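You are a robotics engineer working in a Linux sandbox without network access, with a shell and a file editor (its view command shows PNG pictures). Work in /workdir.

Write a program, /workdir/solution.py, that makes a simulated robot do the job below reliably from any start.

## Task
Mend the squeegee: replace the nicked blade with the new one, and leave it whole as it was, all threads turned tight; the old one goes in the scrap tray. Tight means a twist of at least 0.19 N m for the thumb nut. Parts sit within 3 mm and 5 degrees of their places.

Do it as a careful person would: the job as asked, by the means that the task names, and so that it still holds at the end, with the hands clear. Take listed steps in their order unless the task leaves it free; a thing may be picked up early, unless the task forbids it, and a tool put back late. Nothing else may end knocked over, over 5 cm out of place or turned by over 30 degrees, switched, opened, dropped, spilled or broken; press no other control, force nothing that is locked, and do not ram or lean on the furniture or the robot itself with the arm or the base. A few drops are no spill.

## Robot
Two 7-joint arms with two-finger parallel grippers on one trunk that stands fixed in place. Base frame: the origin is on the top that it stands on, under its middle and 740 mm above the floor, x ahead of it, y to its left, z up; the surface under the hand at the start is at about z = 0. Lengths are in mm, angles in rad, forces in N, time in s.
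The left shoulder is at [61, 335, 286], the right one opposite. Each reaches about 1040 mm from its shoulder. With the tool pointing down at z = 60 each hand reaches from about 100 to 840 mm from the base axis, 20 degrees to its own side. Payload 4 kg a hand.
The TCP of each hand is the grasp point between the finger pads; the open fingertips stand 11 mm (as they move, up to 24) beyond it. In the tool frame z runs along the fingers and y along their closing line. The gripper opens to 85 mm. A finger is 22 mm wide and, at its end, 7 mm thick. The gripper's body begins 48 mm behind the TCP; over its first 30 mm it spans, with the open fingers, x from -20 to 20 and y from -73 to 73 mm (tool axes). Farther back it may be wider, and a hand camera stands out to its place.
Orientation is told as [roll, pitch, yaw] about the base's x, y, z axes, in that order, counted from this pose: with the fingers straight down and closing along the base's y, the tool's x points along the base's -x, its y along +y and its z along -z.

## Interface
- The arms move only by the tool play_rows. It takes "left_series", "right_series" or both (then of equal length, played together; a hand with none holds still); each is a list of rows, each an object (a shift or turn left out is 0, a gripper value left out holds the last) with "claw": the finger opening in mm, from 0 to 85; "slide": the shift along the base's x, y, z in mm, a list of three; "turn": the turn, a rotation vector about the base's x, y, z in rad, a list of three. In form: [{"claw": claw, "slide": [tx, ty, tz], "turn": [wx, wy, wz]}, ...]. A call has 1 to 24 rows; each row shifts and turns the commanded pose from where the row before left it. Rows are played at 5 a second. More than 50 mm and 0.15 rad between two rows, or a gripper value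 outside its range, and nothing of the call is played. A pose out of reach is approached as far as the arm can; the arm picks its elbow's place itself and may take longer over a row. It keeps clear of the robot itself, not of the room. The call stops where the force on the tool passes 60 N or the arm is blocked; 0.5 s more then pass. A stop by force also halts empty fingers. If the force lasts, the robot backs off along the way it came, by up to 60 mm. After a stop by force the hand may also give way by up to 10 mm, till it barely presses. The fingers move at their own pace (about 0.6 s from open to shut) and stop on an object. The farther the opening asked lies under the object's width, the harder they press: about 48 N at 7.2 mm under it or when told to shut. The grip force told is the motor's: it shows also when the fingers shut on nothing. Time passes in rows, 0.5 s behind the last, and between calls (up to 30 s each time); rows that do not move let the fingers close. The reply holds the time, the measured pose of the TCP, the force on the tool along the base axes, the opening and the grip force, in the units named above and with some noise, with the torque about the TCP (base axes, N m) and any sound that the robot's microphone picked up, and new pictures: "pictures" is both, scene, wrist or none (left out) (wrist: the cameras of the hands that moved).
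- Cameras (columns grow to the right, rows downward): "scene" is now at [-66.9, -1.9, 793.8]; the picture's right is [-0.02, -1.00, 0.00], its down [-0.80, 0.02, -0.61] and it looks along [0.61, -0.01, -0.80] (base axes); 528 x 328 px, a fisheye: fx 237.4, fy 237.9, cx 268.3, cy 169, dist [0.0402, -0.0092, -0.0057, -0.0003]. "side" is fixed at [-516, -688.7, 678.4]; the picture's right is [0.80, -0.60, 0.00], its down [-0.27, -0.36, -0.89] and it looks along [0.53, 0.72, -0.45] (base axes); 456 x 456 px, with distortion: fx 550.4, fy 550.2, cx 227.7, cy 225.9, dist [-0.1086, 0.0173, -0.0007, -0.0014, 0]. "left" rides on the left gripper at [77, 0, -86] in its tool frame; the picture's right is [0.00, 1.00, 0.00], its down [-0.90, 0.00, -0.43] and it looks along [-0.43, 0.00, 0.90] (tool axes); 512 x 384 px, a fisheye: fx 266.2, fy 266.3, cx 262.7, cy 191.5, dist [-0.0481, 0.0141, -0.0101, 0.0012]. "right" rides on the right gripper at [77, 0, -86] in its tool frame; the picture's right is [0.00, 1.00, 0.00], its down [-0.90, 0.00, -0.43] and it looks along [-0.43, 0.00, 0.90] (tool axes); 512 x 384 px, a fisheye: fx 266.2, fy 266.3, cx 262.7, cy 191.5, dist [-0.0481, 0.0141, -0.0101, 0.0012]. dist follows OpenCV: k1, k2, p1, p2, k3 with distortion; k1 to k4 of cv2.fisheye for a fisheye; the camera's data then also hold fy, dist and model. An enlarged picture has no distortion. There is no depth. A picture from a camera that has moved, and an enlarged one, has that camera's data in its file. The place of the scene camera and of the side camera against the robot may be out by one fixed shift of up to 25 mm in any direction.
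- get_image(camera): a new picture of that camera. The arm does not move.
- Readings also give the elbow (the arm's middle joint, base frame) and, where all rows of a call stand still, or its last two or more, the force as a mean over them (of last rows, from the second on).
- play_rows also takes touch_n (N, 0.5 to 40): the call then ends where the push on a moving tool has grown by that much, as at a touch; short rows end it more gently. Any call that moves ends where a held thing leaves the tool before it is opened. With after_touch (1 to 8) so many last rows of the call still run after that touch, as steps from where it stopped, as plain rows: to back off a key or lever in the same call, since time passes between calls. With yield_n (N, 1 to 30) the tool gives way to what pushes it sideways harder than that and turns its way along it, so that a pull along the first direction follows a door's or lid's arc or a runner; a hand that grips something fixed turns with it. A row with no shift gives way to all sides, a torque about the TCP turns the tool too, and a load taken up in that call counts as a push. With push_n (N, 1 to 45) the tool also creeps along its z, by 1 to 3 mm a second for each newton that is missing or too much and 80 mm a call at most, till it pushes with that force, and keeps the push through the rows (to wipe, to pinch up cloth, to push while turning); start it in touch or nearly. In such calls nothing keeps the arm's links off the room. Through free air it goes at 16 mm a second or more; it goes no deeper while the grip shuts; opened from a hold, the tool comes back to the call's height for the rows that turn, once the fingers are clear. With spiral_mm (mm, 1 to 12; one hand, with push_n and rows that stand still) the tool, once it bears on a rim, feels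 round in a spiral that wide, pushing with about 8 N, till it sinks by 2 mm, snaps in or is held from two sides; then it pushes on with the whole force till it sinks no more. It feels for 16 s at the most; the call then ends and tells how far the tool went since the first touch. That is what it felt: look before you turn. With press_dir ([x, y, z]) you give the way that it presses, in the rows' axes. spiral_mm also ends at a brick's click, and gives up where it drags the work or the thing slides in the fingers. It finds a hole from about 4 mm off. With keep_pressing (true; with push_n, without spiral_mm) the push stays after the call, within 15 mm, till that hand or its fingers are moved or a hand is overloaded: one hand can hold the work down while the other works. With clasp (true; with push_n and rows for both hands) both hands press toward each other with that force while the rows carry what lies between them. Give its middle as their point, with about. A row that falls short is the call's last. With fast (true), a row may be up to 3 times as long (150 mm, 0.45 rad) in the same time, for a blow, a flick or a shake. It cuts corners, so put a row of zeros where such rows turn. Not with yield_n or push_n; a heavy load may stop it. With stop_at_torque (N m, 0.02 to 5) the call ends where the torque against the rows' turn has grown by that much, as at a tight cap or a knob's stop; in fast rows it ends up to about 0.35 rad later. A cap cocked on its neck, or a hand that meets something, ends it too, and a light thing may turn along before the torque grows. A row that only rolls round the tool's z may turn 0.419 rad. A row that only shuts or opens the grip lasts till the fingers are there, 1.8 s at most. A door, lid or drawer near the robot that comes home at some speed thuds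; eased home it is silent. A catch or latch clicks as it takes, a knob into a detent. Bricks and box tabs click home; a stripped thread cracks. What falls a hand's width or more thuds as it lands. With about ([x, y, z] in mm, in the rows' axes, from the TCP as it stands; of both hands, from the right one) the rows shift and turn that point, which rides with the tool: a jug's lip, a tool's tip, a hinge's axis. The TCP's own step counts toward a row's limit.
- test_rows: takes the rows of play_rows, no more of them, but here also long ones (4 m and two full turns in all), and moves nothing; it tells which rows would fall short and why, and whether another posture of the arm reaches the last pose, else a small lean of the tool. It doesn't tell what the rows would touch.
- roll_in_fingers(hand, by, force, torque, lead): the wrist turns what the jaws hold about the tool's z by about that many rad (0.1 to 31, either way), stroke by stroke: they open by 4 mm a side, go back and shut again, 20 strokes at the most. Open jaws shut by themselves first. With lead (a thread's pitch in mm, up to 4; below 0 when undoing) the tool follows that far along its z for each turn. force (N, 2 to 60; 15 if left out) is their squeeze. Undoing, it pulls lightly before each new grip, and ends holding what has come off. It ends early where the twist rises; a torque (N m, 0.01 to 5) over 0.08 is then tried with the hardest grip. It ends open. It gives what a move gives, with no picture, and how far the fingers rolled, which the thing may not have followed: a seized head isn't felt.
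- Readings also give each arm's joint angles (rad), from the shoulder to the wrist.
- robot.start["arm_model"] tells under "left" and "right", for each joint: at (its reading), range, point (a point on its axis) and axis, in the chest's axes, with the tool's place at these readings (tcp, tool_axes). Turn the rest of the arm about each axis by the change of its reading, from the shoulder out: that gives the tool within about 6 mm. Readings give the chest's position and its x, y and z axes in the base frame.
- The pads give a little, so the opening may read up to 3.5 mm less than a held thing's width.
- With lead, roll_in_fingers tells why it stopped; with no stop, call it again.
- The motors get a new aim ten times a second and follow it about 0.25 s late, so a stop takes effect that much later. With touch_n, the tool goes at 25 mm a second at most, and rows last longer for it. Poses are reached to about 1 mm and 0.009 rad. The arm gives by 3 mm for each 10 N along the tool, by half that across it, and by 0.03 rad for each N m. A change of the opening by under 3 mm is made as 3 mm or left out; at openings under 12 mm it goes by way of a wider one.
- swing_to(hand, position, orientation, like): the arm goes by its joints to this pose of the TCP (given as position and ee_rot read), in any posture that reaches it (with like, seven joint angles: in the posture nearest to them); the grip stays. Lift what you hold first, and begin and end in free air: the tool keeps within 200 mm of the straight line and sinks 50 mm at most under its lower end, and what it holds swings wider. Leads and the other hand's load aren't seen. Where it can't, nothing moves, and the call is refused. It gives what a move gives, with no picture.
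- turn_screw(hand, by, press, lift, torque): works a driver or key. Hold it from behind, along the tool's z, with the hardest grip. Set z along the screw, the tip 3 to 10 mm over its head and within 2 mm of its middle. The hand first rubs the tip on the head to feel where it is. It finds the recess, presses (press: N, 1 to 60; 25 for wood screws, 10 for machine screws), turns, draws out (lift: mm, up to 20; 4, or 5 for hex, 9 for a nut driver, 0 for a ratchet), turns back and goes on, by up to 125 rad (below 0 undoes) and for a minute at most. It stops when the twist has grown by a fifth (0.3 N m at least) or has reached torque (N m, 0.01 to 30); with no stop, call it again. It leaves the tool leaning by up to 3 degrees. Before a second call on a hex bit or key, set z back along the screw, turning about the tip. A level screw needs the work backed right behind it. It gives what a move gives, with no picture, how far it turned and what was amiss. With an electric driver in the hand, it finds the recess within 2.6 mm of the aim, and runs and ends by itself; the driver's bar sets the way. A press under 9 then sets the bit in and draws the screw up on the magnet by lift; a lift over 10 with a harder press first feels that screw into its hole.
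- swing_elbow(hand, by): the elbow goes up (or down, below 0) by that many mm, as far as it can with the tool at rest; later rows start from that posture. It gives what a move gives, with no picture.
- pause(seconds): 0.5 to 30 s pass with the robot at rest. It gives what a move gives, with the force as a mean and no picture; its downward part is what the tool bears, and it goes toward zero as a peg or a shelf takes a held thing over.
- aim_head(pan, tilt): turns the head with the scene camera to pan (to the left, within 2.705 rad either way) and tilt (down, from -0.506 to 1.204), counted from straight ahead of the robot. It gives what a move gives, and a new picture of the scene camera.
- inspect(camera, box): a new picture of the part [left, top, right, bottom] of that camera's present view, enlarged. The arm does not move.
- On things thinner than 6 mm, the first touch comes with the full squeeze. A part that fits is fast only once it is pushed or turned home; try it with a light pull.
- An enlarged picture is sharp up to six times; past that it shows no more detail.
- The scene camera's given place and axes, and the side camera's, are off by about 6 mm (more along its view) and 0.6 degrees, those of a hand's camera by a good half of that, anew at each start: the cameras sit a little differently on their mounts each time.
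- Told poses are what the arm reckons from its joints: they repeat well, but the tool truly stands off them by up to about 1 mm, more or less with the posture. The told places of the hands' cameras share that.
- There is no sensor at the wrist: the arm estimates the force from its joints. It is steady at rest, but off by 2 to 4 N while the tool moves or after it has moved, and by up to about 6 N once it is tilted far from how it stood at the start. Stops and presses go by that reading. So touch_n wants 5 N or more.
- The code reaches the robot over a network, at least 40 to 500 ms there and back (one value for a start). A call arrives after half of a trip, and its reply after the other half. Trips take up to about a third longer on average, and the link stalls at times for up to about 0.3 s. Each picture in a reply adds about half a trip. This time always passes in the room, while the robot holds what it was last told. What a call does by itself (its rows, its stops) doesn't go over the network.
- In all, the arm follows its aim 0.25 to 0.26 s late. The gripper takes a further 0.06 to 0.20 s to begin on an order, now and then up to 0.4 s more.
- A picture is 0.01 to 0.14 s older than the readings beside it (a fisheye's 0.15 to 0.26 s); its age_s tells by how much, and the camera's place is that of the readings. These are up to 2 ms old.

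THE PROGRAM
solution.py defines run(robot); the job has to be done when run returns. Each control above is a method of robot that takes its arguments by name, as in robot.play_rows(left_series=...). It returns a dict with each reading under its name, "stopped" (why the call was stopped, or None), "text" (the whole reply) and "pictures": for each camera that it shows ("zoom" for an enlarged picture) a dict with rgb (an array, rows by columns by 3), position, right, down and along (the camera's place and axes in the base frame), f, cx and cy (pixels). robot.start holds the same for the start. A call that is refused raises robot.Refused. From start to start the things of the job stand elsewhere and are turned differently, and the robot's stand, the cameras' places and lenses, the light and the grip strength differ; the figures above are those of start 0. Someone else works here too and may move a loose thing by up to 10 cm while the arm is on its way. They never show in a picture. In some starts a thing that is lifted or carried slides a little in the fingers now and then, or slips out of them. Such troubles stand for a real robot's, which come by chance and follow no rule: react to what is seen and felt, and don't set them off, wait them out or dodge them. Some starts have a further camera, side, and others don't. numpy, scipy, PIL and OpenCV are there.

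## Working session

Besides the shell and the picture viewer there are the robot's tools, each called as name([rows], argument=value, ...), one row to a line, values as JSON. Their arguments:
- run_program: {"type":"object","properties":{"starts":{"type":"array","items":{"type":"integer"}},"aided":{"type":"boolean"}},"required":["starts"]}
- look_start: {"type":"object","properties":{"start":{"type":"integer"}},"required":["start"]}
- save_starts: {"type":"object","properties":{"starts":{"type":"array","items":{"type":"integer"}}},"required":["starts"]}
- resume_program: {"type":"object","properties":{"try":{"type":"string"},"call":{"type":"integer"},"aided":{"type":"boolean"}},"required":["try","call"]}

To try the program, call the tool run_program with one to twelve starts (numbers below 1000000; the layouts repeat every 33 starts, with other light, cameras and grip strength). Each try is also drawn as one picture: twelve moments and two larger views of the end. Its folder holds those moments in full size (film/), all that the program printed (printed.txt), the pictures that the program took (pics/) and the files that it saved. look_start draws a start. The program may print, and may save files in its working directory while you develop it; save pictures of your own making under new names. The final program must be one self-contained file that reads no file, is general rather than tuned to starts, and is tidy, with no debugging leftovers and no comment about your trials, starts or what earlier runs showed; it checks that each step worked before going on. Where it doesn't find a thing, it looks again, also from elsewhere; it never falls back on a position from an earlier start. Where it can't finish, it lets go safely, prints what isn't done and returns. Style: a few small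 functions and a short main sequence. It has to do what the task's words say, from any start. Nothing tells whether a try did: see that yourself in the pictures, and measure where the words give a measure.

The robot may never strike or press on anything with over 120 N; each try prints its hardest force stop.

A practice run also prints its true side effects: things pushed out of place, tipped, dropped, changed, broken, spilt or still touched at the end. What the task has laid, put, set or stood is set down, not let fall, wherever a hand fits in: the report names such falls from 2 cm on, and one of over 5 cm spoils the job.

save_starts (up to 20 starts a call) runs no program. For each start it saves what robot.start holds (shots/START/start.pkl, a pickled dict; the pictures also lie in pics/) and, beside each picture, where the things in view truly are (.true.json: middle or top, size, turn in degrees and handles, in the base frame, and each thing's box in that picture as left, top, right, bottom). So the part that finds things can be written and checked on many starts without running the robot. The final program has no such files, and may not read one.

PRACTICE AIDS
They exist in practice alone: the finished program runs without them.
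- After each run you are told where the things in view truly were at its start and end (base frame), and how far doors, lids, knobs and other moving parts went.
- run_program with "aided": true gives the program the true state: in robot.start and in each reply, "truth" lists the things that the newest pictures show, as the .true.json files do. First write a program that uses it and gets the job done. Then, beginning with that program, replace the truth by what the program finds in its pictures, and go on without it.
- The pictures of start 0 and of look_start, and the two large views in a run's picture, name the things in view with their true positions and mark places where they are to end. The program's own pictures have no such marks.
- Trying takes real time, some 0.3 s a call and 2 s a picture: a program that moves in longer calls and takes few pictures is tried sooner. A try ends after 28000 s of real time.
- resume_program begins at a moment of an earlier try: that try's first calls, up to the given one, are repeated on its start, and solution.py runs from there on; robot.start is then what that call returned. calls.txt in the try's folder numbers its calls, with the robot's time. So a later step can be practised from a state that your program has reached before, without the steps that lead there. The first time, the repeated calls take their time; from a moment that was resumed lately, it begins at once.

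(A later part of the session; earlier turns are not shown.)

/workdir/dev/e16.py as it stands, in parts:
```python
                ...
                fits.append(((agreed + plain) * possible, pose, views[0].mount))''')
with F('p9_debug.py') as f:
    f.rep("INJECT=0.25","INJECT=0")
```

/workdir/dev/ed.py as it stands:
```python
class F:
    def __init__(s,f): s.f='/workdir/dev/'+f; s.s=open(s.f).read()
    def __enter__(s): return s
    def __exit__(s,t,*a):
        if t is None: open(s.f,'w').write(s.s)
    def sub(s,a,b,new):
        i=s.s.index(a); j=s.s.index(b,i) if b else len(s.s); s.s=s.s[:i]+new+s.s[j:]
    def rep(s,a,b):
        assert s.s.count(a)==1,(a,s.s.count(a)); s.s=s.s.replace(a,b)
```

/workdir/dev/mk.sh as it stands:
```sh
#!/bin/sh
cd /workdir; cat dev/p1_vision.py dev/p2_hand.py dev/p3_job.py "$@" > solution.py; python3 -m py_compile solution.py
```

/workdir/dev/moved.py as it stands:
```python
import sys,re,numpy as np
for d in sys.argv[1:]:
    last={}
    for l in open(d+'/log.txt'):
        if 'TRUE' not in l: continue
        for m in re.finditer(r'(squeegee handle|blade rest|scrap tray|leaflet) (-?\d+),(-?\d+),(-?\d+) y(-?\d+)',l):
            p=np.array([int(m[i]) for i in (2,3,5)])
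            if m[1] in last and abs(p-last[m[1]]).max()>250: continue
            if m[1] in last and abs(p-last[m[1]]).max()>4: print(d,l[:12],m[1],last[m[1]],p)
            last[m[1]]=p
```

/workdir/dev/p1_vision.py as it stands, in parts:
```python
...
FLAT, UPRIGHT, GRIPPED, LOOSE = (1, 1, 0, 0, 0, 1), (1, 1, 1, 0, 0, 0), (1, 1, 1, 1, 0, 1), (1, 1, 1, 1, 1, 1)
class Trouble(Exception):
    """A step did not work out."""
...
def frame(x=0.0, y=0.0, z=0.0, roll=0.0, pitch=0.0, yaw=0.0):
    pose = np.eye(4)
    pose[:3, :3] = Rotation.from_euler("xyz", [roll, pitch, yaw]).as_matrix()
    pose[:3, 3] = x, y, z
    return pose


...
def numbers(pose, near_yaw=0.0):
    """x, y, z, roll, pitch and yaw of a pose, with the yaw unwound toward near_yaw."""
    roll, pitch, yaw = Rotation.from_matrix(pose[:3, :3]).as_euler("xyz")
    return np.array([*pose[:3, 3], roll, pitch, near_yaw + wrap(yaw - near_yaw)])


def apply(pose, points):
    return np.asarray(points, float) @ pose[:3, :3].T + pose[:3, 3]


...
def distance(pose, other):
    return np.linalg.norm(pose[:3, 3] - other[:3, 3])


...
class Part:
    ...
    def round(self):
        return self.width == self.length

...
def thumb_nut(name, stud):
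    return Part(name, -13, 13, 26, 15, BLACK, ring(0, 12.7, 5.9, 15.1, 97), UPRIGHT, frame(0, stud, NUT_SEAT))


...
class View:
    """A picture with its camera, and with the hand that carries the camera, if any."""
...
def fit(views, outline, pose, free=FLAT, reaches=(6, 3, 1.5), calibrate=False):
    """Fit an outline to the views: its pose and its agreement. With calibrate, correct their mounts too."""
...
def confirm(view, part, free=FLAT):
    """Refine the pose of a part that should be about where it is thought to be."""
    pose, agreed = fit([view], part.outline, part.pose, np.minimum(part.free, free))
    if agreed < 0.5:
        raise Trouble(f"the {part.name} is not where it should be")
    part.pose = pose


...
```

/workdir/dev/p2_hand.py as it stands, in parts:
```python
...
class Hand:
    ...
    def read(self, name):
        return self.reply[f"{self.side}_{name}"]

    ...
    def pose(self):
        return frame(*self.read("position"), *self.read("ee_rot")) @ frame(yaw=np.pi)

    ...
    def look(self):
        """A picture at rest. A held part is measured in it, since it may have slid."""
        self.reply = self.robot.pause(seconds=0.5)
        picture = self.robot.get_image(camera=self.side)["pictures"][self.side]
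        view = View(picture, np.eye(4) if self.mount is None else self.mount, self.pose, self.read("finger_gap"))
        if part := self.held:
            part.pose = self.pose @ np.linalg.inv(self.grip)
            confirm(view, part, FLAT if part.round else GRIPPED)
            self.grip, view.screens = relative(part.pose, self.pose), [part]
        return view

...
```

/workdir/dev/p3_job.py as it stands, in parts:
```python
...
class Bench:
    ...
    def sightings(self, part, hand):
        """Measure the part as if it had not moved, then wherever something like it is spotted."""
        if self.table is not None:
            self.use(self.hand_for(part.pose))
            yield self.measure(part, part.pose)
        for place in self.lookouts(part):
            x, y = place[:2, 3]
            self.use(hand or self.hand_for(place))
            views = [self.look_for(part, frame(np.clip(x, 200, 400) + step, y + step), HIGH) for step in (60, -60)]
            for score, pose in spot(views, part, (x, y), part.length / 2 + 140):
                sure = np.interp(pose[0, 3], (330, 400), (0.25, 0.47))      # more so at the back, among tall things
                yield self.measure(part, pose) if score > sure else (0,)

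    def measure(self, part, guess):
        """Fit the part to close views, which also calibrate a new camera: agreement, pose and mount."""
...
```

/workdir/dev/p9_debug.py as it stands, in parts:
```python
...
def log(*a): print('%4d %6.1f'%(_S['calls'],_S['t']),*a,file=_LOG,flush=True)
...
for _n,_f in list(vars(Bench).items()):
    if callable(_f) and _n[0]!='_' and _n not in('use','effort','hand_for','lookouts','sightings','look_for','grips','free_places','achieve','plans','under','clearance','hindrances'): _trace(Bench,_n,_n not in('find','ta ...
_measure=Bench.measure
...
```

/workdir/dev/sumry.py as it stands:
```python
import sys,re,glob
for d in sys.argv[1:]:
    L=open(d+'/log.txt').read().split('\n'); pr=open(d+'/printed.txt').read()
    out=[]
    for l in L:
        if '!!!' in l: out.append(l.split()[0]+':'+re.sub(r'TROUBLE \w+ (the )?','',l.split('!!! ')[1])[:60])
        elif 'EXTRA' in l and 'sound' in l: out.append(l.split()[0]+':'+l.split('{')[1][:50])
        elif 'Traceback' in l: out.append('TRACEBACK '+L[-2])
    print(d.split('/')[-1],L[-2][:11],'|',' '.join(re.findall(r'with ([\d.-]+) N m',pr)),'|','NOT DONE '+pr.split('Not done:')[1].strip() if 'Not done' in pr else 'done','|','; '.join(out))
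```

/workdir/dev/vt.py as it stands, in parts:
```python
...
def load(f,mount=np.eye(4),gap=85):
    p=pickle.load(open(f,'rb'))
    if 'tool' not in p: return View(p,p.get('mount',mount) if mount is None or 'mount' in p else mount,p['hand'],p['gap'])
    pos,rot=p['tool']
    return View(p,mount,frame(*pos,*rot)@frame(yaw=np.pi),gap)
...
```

run_program(starts=[198,199,200,201,202,203,204,205,206,207,208])

```text
start 198: the program ran to its end; ended at 1852 s after 786 calls; force stops 0; side effects: none; picture: runs/034_start198/film.png
truly, at the start (base frame, mm): squeegee handle middle [223.0, 203.0, 18.0], turned -64.0 degrees; new blade middle [242.0, 537.0, 17.0], turned -124.0 degrees; clamp bar middle [194.0, 189.0, 25.0], turned -64.0 degrees; thumb nut middle [167.0, 245.0, 36.0], turned -64.0 degrees; thumb nut middle [220.0, 133.0, 36.0], turned -64.0 degrees; nicked blade middle [182.0, 183.0, 16.0], turned -64.0 degrees; scrap top [171.0, -88.0, 4.0], turned -77.0 degrees; leaflet middle [495.0, 228.0, 133.0], turned -83.0 degrees; blade rest middle [242.0, 537.0, 6.0], turned -124.0 degrees; scrap tray middle [171.0, -88.0, 15.0], turned -77.0 degrees
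truly, at the end (base frame, mm): squeegee handle middle [224.0, 207.0, 18.0], turned -65.0 degrees; new blade middle [183.0, 188.0, 16.0], turned -65.0 degrees; clamp bar middle [194.0, 193.0, 25.0], turned -65.0 degrees; thumb nut middle [168.0, 249.0, 36.0], turned 130.0 degrees; thumb nut middle [221.0, 136.0, 36.0], turned 164.0 degrees; nicked blade middle [169.0, -89.0, 9.0], turned -77.0 degrees; scrap top [171.0, -88.0, 4.0], turned -77.0 degrees; sky piece middle [330.0, -804.0, 12.0], turned -99.0 degrees; cloud piece middle [344.0, -683.0, 12.0], turned -78.0 degrees; headland piece middle [232.0, -675.0, 12.0], turned -73.0 degrees; hull piece middle [220.0, -812.0, 12.0], turned -104.0 degrees; blade rest middle [242.0, 537.0, 6.0], turned -124.0 degrees; relief ink tin middle [640.0, -632.0, 28.0], turned -67.0 degrees
Setback: the first nut is not in the fingers.
The first nut resists with 0.31 N m.
The second nut resists with 0.29 N m.

start 199: the program ran to its end; ended at 1702 s after 612 calls; force stops 0; side effects: none; picture: runs/034_start199/film.png
truly, at the start (base frame, mm): squeegee handle middle [304.0, 53.0, 18.0], turned -75.0 degrees; new blade middle [237.0, 302.0, 17.0], turned -74.0 degrees; clamp bar middle [272.0, 44.0, 25.0], turned -75.0 degrees; thumb nut middle [256.0, 104.0, 36.0], turned -75.0 degrees; thumb nut middle [288.0, -16.0, 36.0], turned -75.0 degrees; nicked blade middle [260.0, 41.0, 16.0], turned -75.0 degrees; scrap top [236.0, -289.0, 4.0], turned -82.0 degrees; leaflet middle [536.0, 135.0, 133.0], turned -91.0 degrees; blade rest middle [237.0, 302.0, 6.0], turned -74.0 degrees; scrap tray middle [236.0, -289.0, 15.0], turned -82.0 degrees; screen ink pot middle [570.0, -438.0, 65.0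], turned -102.0 degrees
truly, at the end (base frame, mm): squeegee handle middle [304.0, 56.0, 18.0], turned -74.0 degrees; new blade middle [259.0, 44.0, 16.0], turned -74.0 degrees; clamp bar middle [272.0, 48.0, 25.0], turned -74.0 degrees; thumb nut middle [255.0, 107.0, 36.0], turned 140.0 degrees; thumb nut middle [289.0, -12.0, 36.0], turned 127.0 degrees; nicked blade middle [237.0, -292.0, 9.0], turned -82.0 degrees; scrap top [236.0, -289.0, 4.0], turned -82.0 degrees; cloud piece middle [294.0, -833.0, 12.0], turned -78.0 degrees; headland piece middle [182.0, -825.0, 12.0], turned -73.0 degrees; relief ink tin middle [570.0, -662.0, 35.0], turned -84.0 degrees; sky piece middle [279.0, -954.0, 12.0], turned -99.0 degrees; relief ink tin middle [590.0, -782.0, 28.0], turned -67.0 degrees; hull piece middle [169.0, -962.0, 12.0], turned -104.0 degrees
The first nut resists with 0.28 N m.
The second nut resists with 0.24 N m.

start 200: the program ran to its end; ended at 1621 s after 632 calls; force stops 0; side effects: none; picture: runs/034_start200/film.png
truly, at the start (base frame, mm): squeegee handle middle [215.0, -119.0, 18.0], turned -123.0 degrees; new blade middle [220.0, 179.0, 17.0], turned -115.0 degrees; clamp bar middle [187.0, -101.0, 25.0], turned -123.0 degrees; thumb nut middle [221.0, -49.0, 36.0], turned -123.0 degrees; thumb nut middle [153.0, -153.0, 36.0], turned -123.0 degrees; nicked blade middle [176.0, -94.0, 16.0], turned -123.0 degrees; scrap top [311.0, -444.0, 4.0], turned -85.0 degrees; leaflet middle [486.0, -45.0, 133.0], turned -98.0 degrees; scrap tray middle [311.0, -444.0, 15.0], turned -85.0 degrees; screen ink pot middle [570.0, -588.0, 65.0], turned -102.0 degrees
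truly, at the end (base frame, mm): squeegee handle middle [217.0, -119.0, 18.0], turned -122.0 degrees; new blade middle [178.0, -94.0, 16.0], turned -121.0 degrees; clamp bar middle [190.0, -101.0, 25.0], turned -122.0 degrees; thumb nut middle [222.0, -48.0, 36.0], turned 97.0 degrees; thumb nut middle [157.0, -154.0, 36.0], turned 87.0 degrees; nicked blade middle [311.0, -444.0, 9.0], turned -85.0 degrees; scrap top [311.0, -444.0, 4.0], turned -85.0 degrees; relief ink tin middle [570.0, -812.0, 35.0], turned -84.0 degrees; screen ink pot middle [570.0, -588.0, 65.0], turned -102.0 degrees; cloud piece middle [294.0, -983.0, 12.0], turned -78.0 degrees; headland piece middle [182.0, -975.0, 12.0], turned -73.0 degrees; relief ink tin middle [590.0, -932.0, 28.0], turned -67.0 degrees; scrap tray middle [311.0, -444.0, 15.0], turned -85.0 degrees
The first nut resists with 0.27 N m.
The second nut resists with 0.26 N m.

start 201: the program ran to its end; ended at 1678 s after 610 calls; force stops 0; side effects: none; picture: runs/034_start201/film.png
truly, at the start (base frame, mm): squeegee handle middle [232.0, 20.0, 18.0], turned -110.0 degrees; new blade middle [270.0, 279.0, 17.0], turned -123.0 degrees; clamp bar middle [201.0, 31.0, 25.0], turned -110.0 degrees; thumb nut middle [222.0, 89.0, 36.0], turned -110.0 degrees; thumb nut middle [180.0, -27.0, 36.0], turned -110.0 degrees; nicked blade middle [188.0, 36.0, 16.0], turned -110.0 degrees; scrap top [222.0, -299.0, 4.0], turned -102.0 degrees; leaflet middle [581.0, -22.0, 133.0], turned -96.0 degrees; blade rest middle [270.0, 279.0, 6.0], turned -123.0 degrees; scrap tray middle [222.0, -299.0, 15.0], turned -102.0 degrees
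truly, at the end (base frame, mm): squeegee handle middle [234.0, 24.0, 18.0], turned -111.0 degrees; new blade middle [191.0, 40.0, 16.0], turned -111.0 degrees; clamp bar middle [203.0, 36.0, 25.0], turned -111.0 degrees; thumb nut middle [225.0, 93.0, 36.0], turned 109.0 degrees; thumb nut middle [181.0, -23.0, 36.0], turned 94.0 degrees; nicked blade middle [221.0, -301.0, 9.0], turned -102.0 degrees; scrap top [222.0, -299.0, 4.0], turned -102.0 degrees; cloud piece middle [344.0, -883.0, 12.0], turned -78.0 degrees; headland piece middle [232.0, -875.0, 12.0], turned -73.0 degrees; relief ink tin middle [620.0, -712.0, 35.0], turned -84.0 degrees; sky piece middle [329.0, -1004.0, 12.0], turned -99.0 degrees; relief ink tin middle [640.0, -832.0, 28.0], turned -67.0 degrees; hull piece middle [219.0, -1012.0, 12.0], turned -104.0 degrees
The first nut resists with 0.27 N m.
The second nut resists with 0.31 N m.

start 202: the program ran to its end; ended at 1635 s after 633 calls; force stops 0; side effects: none; picture: runs/034_start202/film.png
truly, at the start (base frame, mm): squeegee handle middle [314.0, -132.0, 18.0], turned -155.0 degrees; new blade middle [126.0, 155.0, 17.0], turned -83.0 degrees; clamp bar middle [301.0, -102.0, 25.0], turned -155.0 degrees; thumb nut middle [357.0, -76.0, 36.0], turned -155.0 degrees; thumb nut middle [244.0, -128.0, 36.0], turned -155.0 degrees; nicked blade middle [295.0, -90.0, 16.0], turned -155.0 degrees; scrap top [278.0, -413.0, 4.0], turned -74.0 degrees; screen ink pot middle [620.0, -588.0, 65.0], turned -102.0 degrees; leaflet middle [572.0, -114.0, 133.0], turned -93.0 degrees; relief ink tin middle [620.0, -812.0, 35.0], turned -84.0 degrees; scrap tray middle [278.0, -413.0, 15.0], turned -74.0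 degrees; blade rest middle [126.0, 155.0, 6.0], turned -83.0 degrees; relief ink tin middle [640.0, -932.0, 28.0], turned -67.0 degrees
truly, at the end (base frame, mm): squeegee handle middle [318.0, -135.0, 18.0], turned -155.0 degrees; new blade middle [299.0, -93.0, 16.0], turned -155.0 degrees; clamp bar middle [304.0, -104.0, 25.0], turned -155.0 degrees; thumb nut middle [361.0, -79.0, 36.0], turned 44.0 degrees; thumb nut middle [248.0, -131.0, 36.0], turned 63.0 degrees; nicked blade middle [278.0, -412.0, 9.0], turned 107.0 degrees; scrap top [278.0, -413.0, 4.0], turned -74.0 degrees; cloud piece middle [344.0, -983.0, 12.0], turned -78.0 degrees; relief ink tin middle [620.0, -812.0, 35.0], turned -84.0 degrees; screen ink pot middle [620.0, -588.0, 65.0], turned -102.0 degrees; headland piece middle [233.0, -975.0, 12.0], turned -73.0 degrees
The first nut resists with 0.32 N m.
The second nut resists with 0.25 N m.

start 203: the program ran to its end; ended at 1664 s after 639 calls; force stops 0; side effects: none; picture: runs/034_start203/film.png
truly, at the start (base frame, mm): squeegee handle middle [300.0, 162.0, 18.0], turned -140.0 degrees; new blade middle [168.0, 480.0, 17.0], turned -71.0 degrees; clamp bar middle [279.0, 187.0, 25.0], turned -140.0 degrees; thumb nut middle [326.0, 227.0, 36.0], turned -140.0 degrees; thumb nut middle [231.0, 147.0, 36.0], turned -140.0 degrees; nicked blade middle [270.0, 197.0, 16.0], turned -140.0 degrees; scrap top [147.0, -124.0, 4.0], turned -94.0 degrees; leaflet middle [578.0, 287.0, 133.0], turned -87.0 degrees; blade rest middle [168.0, 480.0, 6.0], turned -71.0 degrees; scrap tray middle [147.0, -124.0, 15.0], turned -94.0 degrees
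truly, at the end (base frame, mm): squeegee handle middle [300.0, 166.0, 18.0], turned -141.0 degrees; new blade middle [271.0, 202.0, 16.0], turned -141.0 degrees; clamp bar middle [279.0, 192.0, 25.0], turned -141.0 degrees; thumb nut middle [327.0, 231.0, 36.0], turned 79.0 degrees; thumb nut middle [231.0, 153.0, 36.0], turned 45.0 degrees; nicked blade middle [147.0, -126.0, 9.0], turned -94.0 degrees; scrap top [147.0, -124.0, 4.0], turned -94.0 degrees; sky piece middle [329.0, -804.0, 12.0], turned -99.0 degrees; cloud piece middle [344.0, -683.0, 12.0], turned -78.0 degrees; headland piece middle [232.0, -675.0, 12.0], turned -73.0 degrees; hull piece middle [219.0, -812.0, 12.0], turned -104.0 degrees; relief ink tin middle [640.0, -632.0, 28.0], turned -67.0 degrees
Setback: the clamp bar is not in the fingers.
The first nut resists with 0.28 N m.
The second nut resists with 0.31 N m.

start 204: the program ran to its end; ended at 1563 s after 651 calls; force stops 0; side effects: none; picture: runs/034_start204/film.png
truly, at the start (base frame, mm): squeegee handle middle [269.0, 16.0, 18.0], turned -102.0 degrees; new blade middle [225.0, 337.0, 17.0], turned -61.0 degrees; clamp bar middle [236.0, 23.0, 25.0], turned -102.0 degrees; thumb nut middle [250.0, 83.0, 36.0], turned -102.0 degrees; thumb nut middle [224.0, -38.0, 36.0], turned -102.0 degrees; nicked blade middle [224.0, 25.0, 16.0], turned -102.0 degrees; scrap top [371.0, -352.0, 4.0], turned -63.0 degrees; leaflet middle [535.0, 91.0, 133.0], turned -76.0 degrees; blade rest middle [225.0, 337.0, 6.0], turned -61.0 degrees; scrap tray middle [371.0, -352.0, 15.0], turned -63.0 degrees
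truly, at the end (base frame, mm): squeegee handle middle [269.0, 16.0, 18.0], turned -102.0 degrees; new blade middle [224.0, 26.0, 16.0], turned -102.0 degrees; clamp bar middle [237.0, 23.0, 25.0], turned -102.0 degrees; thumb nut middle [250.0, 84.0, 36.0], turned 95.0 degrees; thumb nut middle [224.0, -37.0, 36.0], turned 113.0 degrees; nicked blade middle [370.0, -350.0, 9.0], turned -63.0 degrees; scrap top [371.0, -352.0, 4.0], turned -63.0 degrees; cloud piece middle [344.0, -883.0, 12.0], turned -78.0 degrees; headland piece middle [232.0, -875.0, 12.0], turned -73.0 degrees; relief ink tin middle [620.0, -712.0, 35.0], turned -84.0 degrees; sky piece middle [329.0, -1004.0, 12.0], turned -99.0 degrees; relief ink tin middle [640.0, -832.0, 28.0], turned -67.0 degrees; hull piece middle [219.0, -1012.0, 12.0], turned -104.0 degrees
The first nut resists with 0.29 N m.
Setback: the second nut is not in the fingers.
The second nut resists with 0.29 N m.

start 205: the program ran to its end; ended at 1655 s after 607 calls; force stops 0; side effects: none; picture: runs/034_start205/film.png
truly, at the start (base frame, mm): squeegee handle middle [349.0, -9.0, 18.0], turned -60.0 degrees; new blade middle [334.0, 253.0, 17.0], turned -101.0 degrees; clamp bar middle [321.0, -25.0, 25.0], turned -61.0 degrees; thumb nut middle [290.0, 29.0, 36.0], turned -60.0 degrees; thumb nut middle [351.0, -79.0, 36.0], turned -60.0 degrees; nicked blade middle [309.0, -32.0, 16.0], turned -60.0 degrees; scrap top [230.0, -377.0, 4.0], turned -116.0 degrees; blade rest middle [334.0, 253.0, 6.0], turned -101.0 degrees; leaflet middle [599.0, -102.0, 133.0], turned -91.0 degrees; screen ink pot middle [620.0, -538.0, 65.0], turned -102.0 degrees; scrap tray middle [230.0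, -377.0, 15.0], turned -116.0 degrees
truly, at the end (base frame, mm): squeegee handle middle [354.0, -12.0, 18.0], turned -60.0 degrees; new blade middle [314.0, -35.0, 16.0], turned -60.0 degrees; clamp bar middle [326.0, -29.0, 25.0], turned -60.0 degrees; thumb nut middle [294.0, 25.0, 36.0], turned 140.0 degrees; thumb nut middle [356.0, -82.0, 36.0], turned 143.0 degrees; nicked blade middle [229.0, -376.0, 9.0], turned -115.0 degrees; scrap top [230.0, -377.0, 4.0], turned -116.0 degrees; cloud piece middle [344.0, -933.0, 12.0], turned -78.0 degrees; headland piece middle [233.0, -925.0, 12.0], turned -73.0 degrees; relief ink tin middle [620.0, -762.0, 35.0], turned -84.0 degrees; screen ink pot middle [620.0, -538.0, 65.0], turned -102.0 degrees
The first nut resists with 0.24 N m.
The second nut resists with 0.29 N m.

start 206: the program ran to its end; ended at 1526 s after 606 calls; force stops 0; side effects: none; picture: runs/034_start206/film.png
truly, at the start (base frame, mm): squeegee handle middle [175.0, -4.0, 18.0], turned -100.0 degrees; new blade middle [288.0, 256.0, 17.0], turned -52.0 degrees; clamp bar middle [142.0, 2.0, 25.0], turned -100.0 degrees; thumb nut middle [153.0, 63.0, 36.0], turned -100.0 degrees; thumb nut middle [132.0, -59.0, 36.0], turned -100.0 degrees; nicked blade middle [130.0, 4.0, 16.0], turned -100.0 degrees; scrap top [298.0, -328.0, 4.0], turned -72.0 degrees; leaflet middle [533.0, -72.0, 133.0], turned -91.0 degrees; blade rest middle [288.0, 256.0, 6.0], turned -52.0 degrees; scrap tray middle [298.0, -328.0, 15.0], turned -72.0 degrees; screen ink pot middle [620.0, -488.0, 65.0], turned -102.0 degrees
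truly, at the end (base frame, mm): squeegee handle middle [167.0, -6.0, 18.0], turned -104.0 degrees; new blade middle [122.0, 5.0, 16.0], turned -103.0 degrees; clamp bar middle [135.0, 1.0, 25.0], turned -103.0 degrees; thumb nut middle [149.0, 62.0, 36.0], turned 111.0 degrees; thumb nut middle [120.0, -59.0, 36.0], turned 117.0 degrees; nicked blade middle [297.0, -329.0, 9.0], turned -72.0 degrees; scrap top [298.0, -328.0, 4.0], turned -72.0 degrees; cloud piece middle [344.0, -883.0, 12.0], turned -78.0 degrees; headland piece middle [232.0, -875.0, 12.0], turned -73.0 degrees; relief ink tin middle [620.0, -712.0, 35.0], turned -84.0 degrees; sky piece middle [330.0, -1004.0, 12.0], turned -99.0 degrees; relief ink tin middle [640.0, -832.0, 28.0], turned -67.0 degrees; hull piece middle [220.0, -1012.0, 12.0], turned -104.0 degrees
The first nut resists with 0.31 N m.
The second nut resists with 0.31 N m.

start 207: the program ran to its end; ended at 2753 s after 1603 calls; force stops 0; side effects: none; picture: runs/034_start207/film.png
truly, at the start (base frame, mm): squeegee handle middle [412.0, 136.0, 18.0], turned -97.0 degrees; new blade middle [180.0, 217.0, 17.0], turned -79.0 degrees; clamp bar middle [379.0, 140.0, 25.0], turned -97.0 degrees; thumb nut middle [387.0, 202.0, 36.0], turned -97.0 degrees; thumb nut middle [372.0, 79.0, 36.0], turned -97.0 degrees; nicked blade middle [366.0, 142.0, 16.0], turned -97.0 degrees; scrap top [201.0, -131.0, 4.0], turned 156.0 degrees; leaflet middle [605.0, 43.0, 133.0], turned -89.0 degrees; scrap tray middle [201.0, -131.0, 15.0], turned 156.0 degrees; blade rest middle [180.0, 217.0, 6.0], turned -79.0 degrees
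truly, at the end (base frame, mm): squeegee handle middle [417.0, 138.0, 18.0], turned -98.0 degrees; new blade middle [371.0, 145.0, 16.0], turned -98.0 degrees; clamp bar middle [384.0, 142.0, 25.0], turned -98.0 degrees; thumb nut middle [404.0, 209.0, 39.0], turned 147.0 degrees; thumb nut middle [376.0, 81.0, 36.0], turned 122.0 degrees; nicked blade middle [201.0, -131.0, 9.0], turned -24.0 degrees; scrap top [201.0, -131.0, 4.0], turned 156.0 degrees; cloud piece middle [344.0, -883.0, 12.0], turned -78.0 degrees; headland piece middle [232.0, -875.0, 12.0], turned -73.0 degrees; relief ink tin middle [620.0, -712.0, 35.0], turned -84.0 degrees; sky piece middle [330.0, -1004.0, 12.0], turned -99.0 degrees; hull piece middle [220.0, -1012.0, 12.0], turned -104.0 degrees; relief ink tin middle [640.0, -832.0, 28.0], turned -67.0 degrees
Setback: the new blade is not in the fingers.
The first nut resists with 0.26 N m.
Setback: the second nut is nowhere to be seen.
Setback: the second nut is nowhere to be seen.
Setback: the second nut is nowhere to be seen.
Setback: the second nut is nowhere to be seen.
Setback: the second nut is nowhere to be seen.
Setback: the second nut is nowhere to be seen.
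Setback: the second nut is nowhere to be seen.
Setback: the second nut is nowhere to be seen.
Setback: the second nut is nowhere to be seen.
Not done: tighten second nut

start 208: the program ran to its end; ended at 1464 s after 591 calls; force stops 0; side effects: none; picture: runs/034_start208/film.png
truly, at the start (base frame, mm): squeegee handle middle [303.0, -69.0, 18.0], turned -73.0 degrees; new blade middle [318.0, 254.0, 17.0], turned -84.0 degrees; clamp bar middle [271.0, -79.0, 25.0], turned -73.0 degrees; thumb nut middle [254.0, -20.0, 36.0], turned -73.0 degrees; thumb nut middle [289.0, -138.0, 36.0], turned -73.0 degrees; nicked blade middle [259.0, -83.0, 16.0], turned -73.0 degrees; scrap top [305.0, -390.0, 4.0], turned -105.0 degrees; leaflet middle [573.0, -70.0, 133.0], turned -89.0 degrees; blade rest middle [318.0, 254.0, 6.0], turned -84.0 degrees; scrap tray middle [305.0, -390.0, 15.0], turned -105.0 degrees; screen ink pot middle [620.0, -538.0, 65.0], turned -102.0 degrees
truly, at the end (base frame, mm): squeegee handle middle [304.0, -68.0, 18.0], turned -73.0 degrees; new blade middle [260.0, -81.0, 16.0], turned -73.0 degrees; clamp bar middle [272.0, -77.0, 25.0], turned -73.0 degrees; thumb nut middle [254.0, -18.0, 36.0], turned 140.0 degrees; thumb nut middle [290.0, -137.0, 36.0], turned 154.0 degrees; nicked blade middle [305.0, -390.0, 9.0], turned -105.0 degrees; scrap top [305.0, -390.0, 4.0], turned -105.0 degrees; cloud piece middle [344.0, -933.0, 12.0], turned -78.0 degrees; headland piece middle [233.0, -925.0, 12.0], turned -73.0 degrees; relief ink tin middle [620.0, -762.0, 35.0], turned -84.0 degrees; screen ink pot middle [620.0, -538.0, 65.0], turned -102.0 degrees
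The first nut resists with 0.32 N m.
The second nut resists with 0.27 N m.
```

```bash
cd /workdir/runs; python3 ../dev/sumry.py 034_start198 034_start204 034_start203 | cut -c1-150; n=$(grep -m1 '>> tighten second' 034_start207/log.txt | awk '{print $1}'); ../dev/lg 034_start207 $((n+12)) $((n+62)) 'fit|lower|release|measure|TROUBLE|touch|find|spot|EXTRA|pause|grasp' 175 | head -50; ls 034_start207 | grep -v pkl
```

```text
034_start198  786 1852.0 | 0.31 0.29 | done | 470:first nut is not in the fingers
034_start204  651 1562.6 | 0.29 0.29 | done | 510:second nut is not in the fingers
034_start203  639 1663.7 | 0.28 0.31 | done | 216:clamp bar is not in the fingers
498 measure handle [384.1 142.7 0 0 0 -7.9] -> (0.95,[384 142.7 0 0 0 -7.9])
499 >> grasp right second nut [0 0 25.1 0 0 90]
502 fit v091 [278.5 273.8 -0.1 0 0 -7.5] -> ([278.4 273.5 -0.1 0 0 -7.5],1.00)
504 . r 10 touch [278,273.7,25.4] [0.002,0,-1.7] F [-4.2,0.2,-0.2] Tz -0.07 gap 35.5 0 
508 . r 11 touch [387.8,173.6,53.7] [0.002,0.002,-1.707] F [-1.6,-1.7,0.5] Tz 0.01 gap 24.8 47 stopped in row 11 (right hand): the force on the tool changed by as much as was 
508 lower right [388.3 173.4 29 0 0 -7.9] -> -0.83 
511 pause F [-1,-2.4,-2.5] T [0.45,-0.18,0.13]
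512 fit v092 [344.4 148.1 46.3 -0.4 0.3 -7.8] -> ([343.6 144.8 46.3 -0.4 0.3 -7.8],0.63)
512 fit v092 [384 142.7 0 0 0 -7.9] -> ([383.9 142.5 0 0 0 -8.2],0.85)
514 . r 8 touch [393.2,207.4,56.8] [0.002,0.001,-1.716] F [-1.8,0,2.6] Tz 0.05 gap 24.4 47 
514 lower right [392.7 203.8 35 0 0 -8.2] -> -3.73 
514 >> release right
522 measure second nut [392.8 204 31.3 0.1 0 -8.4] -> (0.02,[391.6 210.1 13.3 0.1 0 -8.4])
528 spot (v095,v096) second nut (392.84,204.00) 153.00 -> ((0.32,[405.3 209 28 0 0 0]),(0.06,[487.8 216.5 13 0 0 0]),(0.04,[495.3 216.5 0 0 0 0])) 
533 spot (v097) second nut (280.00,0.00) 720 4.00 -> ((0.18,[420 228 13 0 0 0]),(0.13,[608 -720 0 0 0 0]),(0.13,[608 -720 28 0 0 0])) 
542 spot (v098,v099) second nut (420.00,228.00) 153.00 -> ((0.29,[402.5 210.5 28 0 0 0]),(0.05,[490 215.5 0 0 0 0]),(0.04,[485 213 13 0 0 0])) 
548 spot (v100,v101) second nut (360.00,240.00) 153.00 -> ((0.36,[402.5 210 28 0 0 0]),(0.08,[492.5 217.5 13 0 0 0]),(0.05,[495 215 0 0 0 0])) 
calls.txt
film
film.png
log.txt
pics
printed.txt
solution.py
```

```bash
cd /workdir/runs; python3 - <<'EOF'
import pickle,cv2,numpy as np,glob,re
ims=[]
for f in ['034_start207/v092.pkl','034_start207/v093.pkl','034_start207/v094.pkl']:
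    p=pickle.load(open(f,'rb')); im=p['rgb'][40:340,110:410]; ims.append(cv2.resize(im,None,fx=1.7,fy=1.7,interpolation=cv2.INTER_CUBIC))
cv2.imwrite('/workdir/dev/t2.png',np.hstack(ims)[...,::-1])
# in-hand nut fits
out=[]
for f in sorted(glob.glob('02[3-8]*/log.txt')+glob.glob('03[04]*/log.txt')):
    L=open(f).read().split('\n')
    for i,l in enumerate(L):
        if 'pause F' in l and 'fit v' in L[i+1]:
            a,b=[np.array(x.split(),float) for x in re.findall(r'\[([^]]*)\]',L[i+1])[:2]]; ag=float(re.search(r'\],([\d.]+)\)',L[i+1])[1])
            out.append((np.hypot(*(a-b)[:2]),ag,f[:-8],L[i+1].split()[3]))
print(len(out)); d=np.array([o[:2] for o in out]); print(np.percentile(d[:,0],[50,90,97]),np.percentile(d[:,1],[1,3,10,50]))
for o in sorted(out,reverse=True)[:14]: print('%.1f %.2f %s %s'%o)
EOF
```

```text
120
[0.52420922 1.0064692  1.31143998] [0.6595 0.7357 0.77   0.85  ]
3.4 0.63 034_start207 v092
1.7 0.87 023_start32 v070
1.6 0.79 023_start40 v024
1.4 0.82 023_start71 v087
1.2 0.79 024_start129 v131
1.2 0.84 034_start202 v029
1.2 0.91 023_start35 v097
1.1 0.77 024_start63 v040
1.1 0.84 026_start30 v082
1.1 0.82 028_start80 v051
1.0 0.89 023_start37 v080
1.0 0.91 028_start99 v029
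1.0 0.78 023_start29 v032
1.0 0.96 026_start66 v099
```

View /workdir/dev/t2.png

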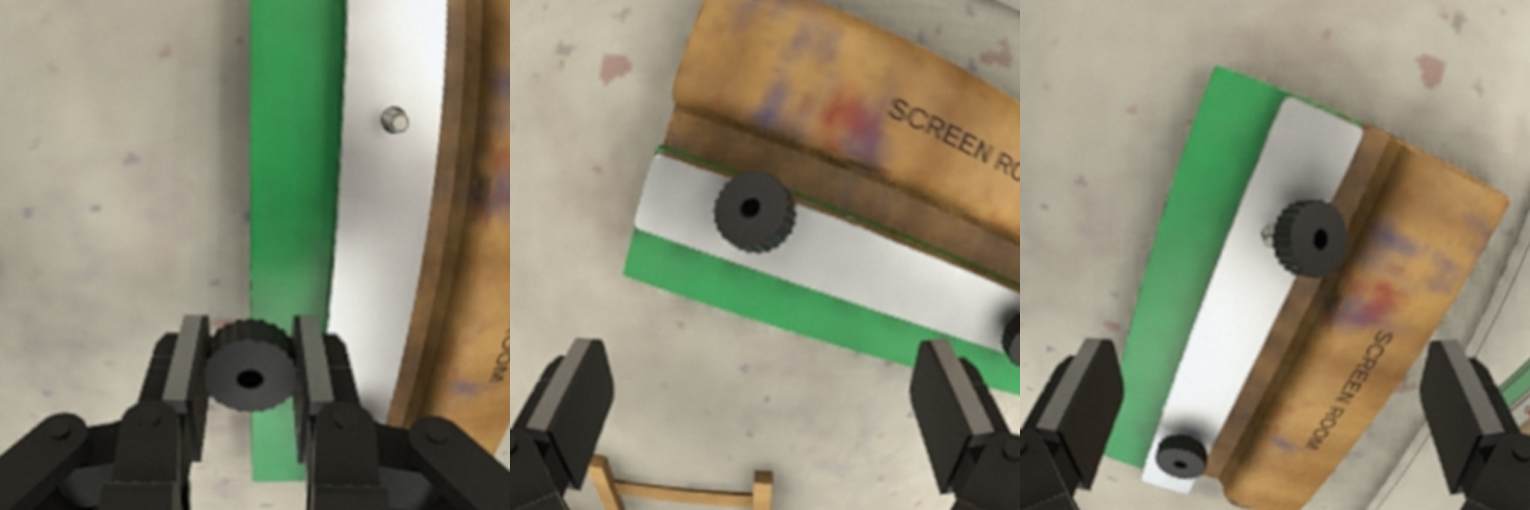

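```bash
cd /workdir/runs; ../dev/lg 034_start198 466 470 '\. [lr] |fit' 130; ../dev/lg 034_start204 506 510 '\. [lr] |fit' 130;  ../dev/lg 034_start198 471 520 'measure first|spot' 150; ../dev/lg 034_start204 511 560 'measure second|spot' 150; cat > ../dev/off.py <<'EOF'
import pickle,numpy as np
exec(open('/workdir/dev/p1_vision.py').read())
def V(d,n):
    p=pickle.load(open('/workdir/runs/%s/v%03d.pkl'%(d,n),'rb')); return View(p,p['mount'],p['hand'],p['gap'])
def N(p):
    n=numbers(p); n[3:]=np.degrees(n[3:]); return '['+' '.join('%.1f'%v for v in n)+']'
EOF
python3 - <<'EOF'
exec(open('/workdir/dev/off.py').read())
nut=thumb_nut('n',0); vs=[V('034_start207',93),V('034_start207',94)]
for g in (frame(405.3,209,28),frame(402.5,210.5,28),frame(392.8,204,31.3)):
    for free in (UPRIGHT,LOOSE):
        p,a=fit(vs,nut.outline,g,free,(12,8,5,3,1.5)); print(N(p),round(a,2),apply(p,(0,0,7.5)).round(1))
v=V('034_start207',92)
for free in ((1,1,0,0,0,0),(1,1,1,0,0,0),(1,1,0,1,0,0),(1,1,1,1,0,0)):
    p,a=fit([v],nut.outline,frame(344.4,148.1,46.3,yaw=-0.136),free); print(N(p),round(a,2))
EOF
```

```text
467 fit v079 [275.7 16.8 0.1 0 0 25.8] -> ([275.7 16.9 0.1 0 0 25.8],1.00)
468 . r 3 [275.8,15.9,45.4] [0,0.005,-1.12] F [1.5,-0.7,1.8] Tz -0.2 gap 36.4 0 
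469 . r 10 touch [275.8,15.6,25.1] [-0.004,-0.002,-1.12] F [1.3,0.3,1.2] Tz -0.16 gap 36.4 0.1 
470 . r 2 [275.4,16.2,25.4] [-0.003,-0.002,-1.119] F [0.9,-0.5,1.1] Tz -0.21 gap 11.2 0 
507 fit v091 [143.7 148.2 0.4 0 0 -12.2] -> ([143.8 148.6 0.4 0 0 -12.2],1.00)
508 . r 3 [142.9,148.6,45.8] [-0.004,-0.002,-1.786] F [1.2,-1.9,-0.1] Tz 0.04 gap 35.9 0.1 
509 . r 10 touch [143.9,148.1,25.2] [0.004,0,-1.784] F [0.4,1.7,1] Tz 0.05 gap 35.9 0.1 
510 . r 2 [144,148.7,25.5] [0.004,0,-1.784] F [1,1,0.7] Tz 0.03 gap 10.8 0 
486 measure first nut [275.4 17.5 0 0 0 25.9] -> (0.02,[275.4 17.5 0 0 0 25.9])
492 spot (v082,v083) first nut (275.36,17.48) 153.00 -> ((0.72,[285.4 -55 0 0 0 0]),(0.71,[342.9 52.5 13 0 0 0]),(0.54,[340.4 55 28 0 0 0])) 
498 measure first nut [285.4 -55 0 0 0 0] -> (1.00,[285.5 -54.6 0.2 0 0 0])
525 measure second nut [143.9 149.2 0 0 0 -12.2] -> (0.19,[91.8 135.9 9.6 0 0 -12.2])
531 spot (v094,v095) second nut (143.93,149.20) 153.00 -> ((0.61,[71.4 111.7 13 0 0 0]),(0.57,[76.4 119.2 28 0 0 0]),(0.53,[68.9 109.2 0 0 0 0])) 
537 measure second nut [71.4 111.7 13 0 0 0] -> (1.01,[64.7 108.6 0.4 0 0 0])
[404.5 209.9 30.4 0.0 0.0 0.0] 0.93 [404.5 209.9  37.9]
[405.3 209.2 30.6 -1.5 -6.3 -31.9] 0.91 [404.7 209.8  38.1]
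[404.5 209.8 30.4 0.0 0.0 0.0] 0.92 [404.5 209.8  37.9]
[405.4 211.1 30.8 4.7 -7.4 21.7] 0.88 [404.7 210.2  38.2]
[391.5 211.2 15.3 0.0 0.0 0.0] 0.23 [391.5 211.2  22.8]
[395.0 213.6 15.3 37.1 -18.9 -20.9] 0.27 [391.6 210.1  21. ]
[343.6 144.8 46.3 0.0 0.0 -7.8] 0.61
[344.0 147.6 50.2 0.0 0.0 -7.8] 0.77
[343.3 142.5 46.4 -11.8 0.0 -7.8] 0.9
[343.8 146.1 49.0 -3.5 0.0 -7.8] 0.86
```

```bash
cd /workdir/dev; cat > e17.py <<'EOF'
from ed import F
with F('p2_hand.py') as f:
    f.rep('''            part.pose = self.pose @ np.linalg.inv(self.grip)
            confirm(view, part, FLAT if part.round else GRIPPED)
''','''            part.pose = gripped = self.pose @ np.linalg.inv(self.grip)
            confirm(view, part, FLAT if part.round else GRIPPED)
            if part.round and distance(part.pose, gripped) > 2:     # one picture does not tell which way
                raise Trouble(f"the {part.name} has slid in the fingers")
''')
with F('p3_job.py') as f:
    f.rep('''                sure = np.interp(pose[0, 3], (330, 400), (0.25, 0.47))      # more so at the back, among tall things
                yield self.measure(part, pose) if score > sure else (0,)
''','''                yield self.measure(part, pose) if score > self.doubt(part, pose) else (0,)

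    def doubt(self, part, pose):
        """The score that makes a place worth a close look: low where the part just was, high among the tall things."""
        if self.table is not None and np.hypot(*(pose - part.pose)[:2, 3]) < 60:
            return 0.15
        return np.interp(pose[0, 3], (330, 400), (0.25, 0.47)) - 0.1 * (self.setbacks > 2)
''')
with F('p9_debug.py') as f:
    f.rep("'hindrances')","'hindrances','doubt')")
EOF
python3 e17.py; ./mk.sh dev/p9_debug.py; cd ../runs; python3 ../dev/moved.py 034_start* | cut -c1-160; python3 ../dev/tq.py 034_start199 034_start205 2>&1 | cut -c1-200 | tail -5
```

```text
start199 3 -3 2 0 -4 -2 3 -2 1 1 2 -4 -3 -4 7 37 40 |463| 2 6 4 -2 -6 1 -5 -3 -1 2 -6 -2 0 -6 -3 -3 -8 -6 -3 5 44 23 |594|
start205 6 18 8 -15 -1 -5 -1 -2 -2 9 8 23 40 10 |478| -1 -2 -1 0 4 2 -11 -2 10 -11 6 -6 3 23 60 |589|
```

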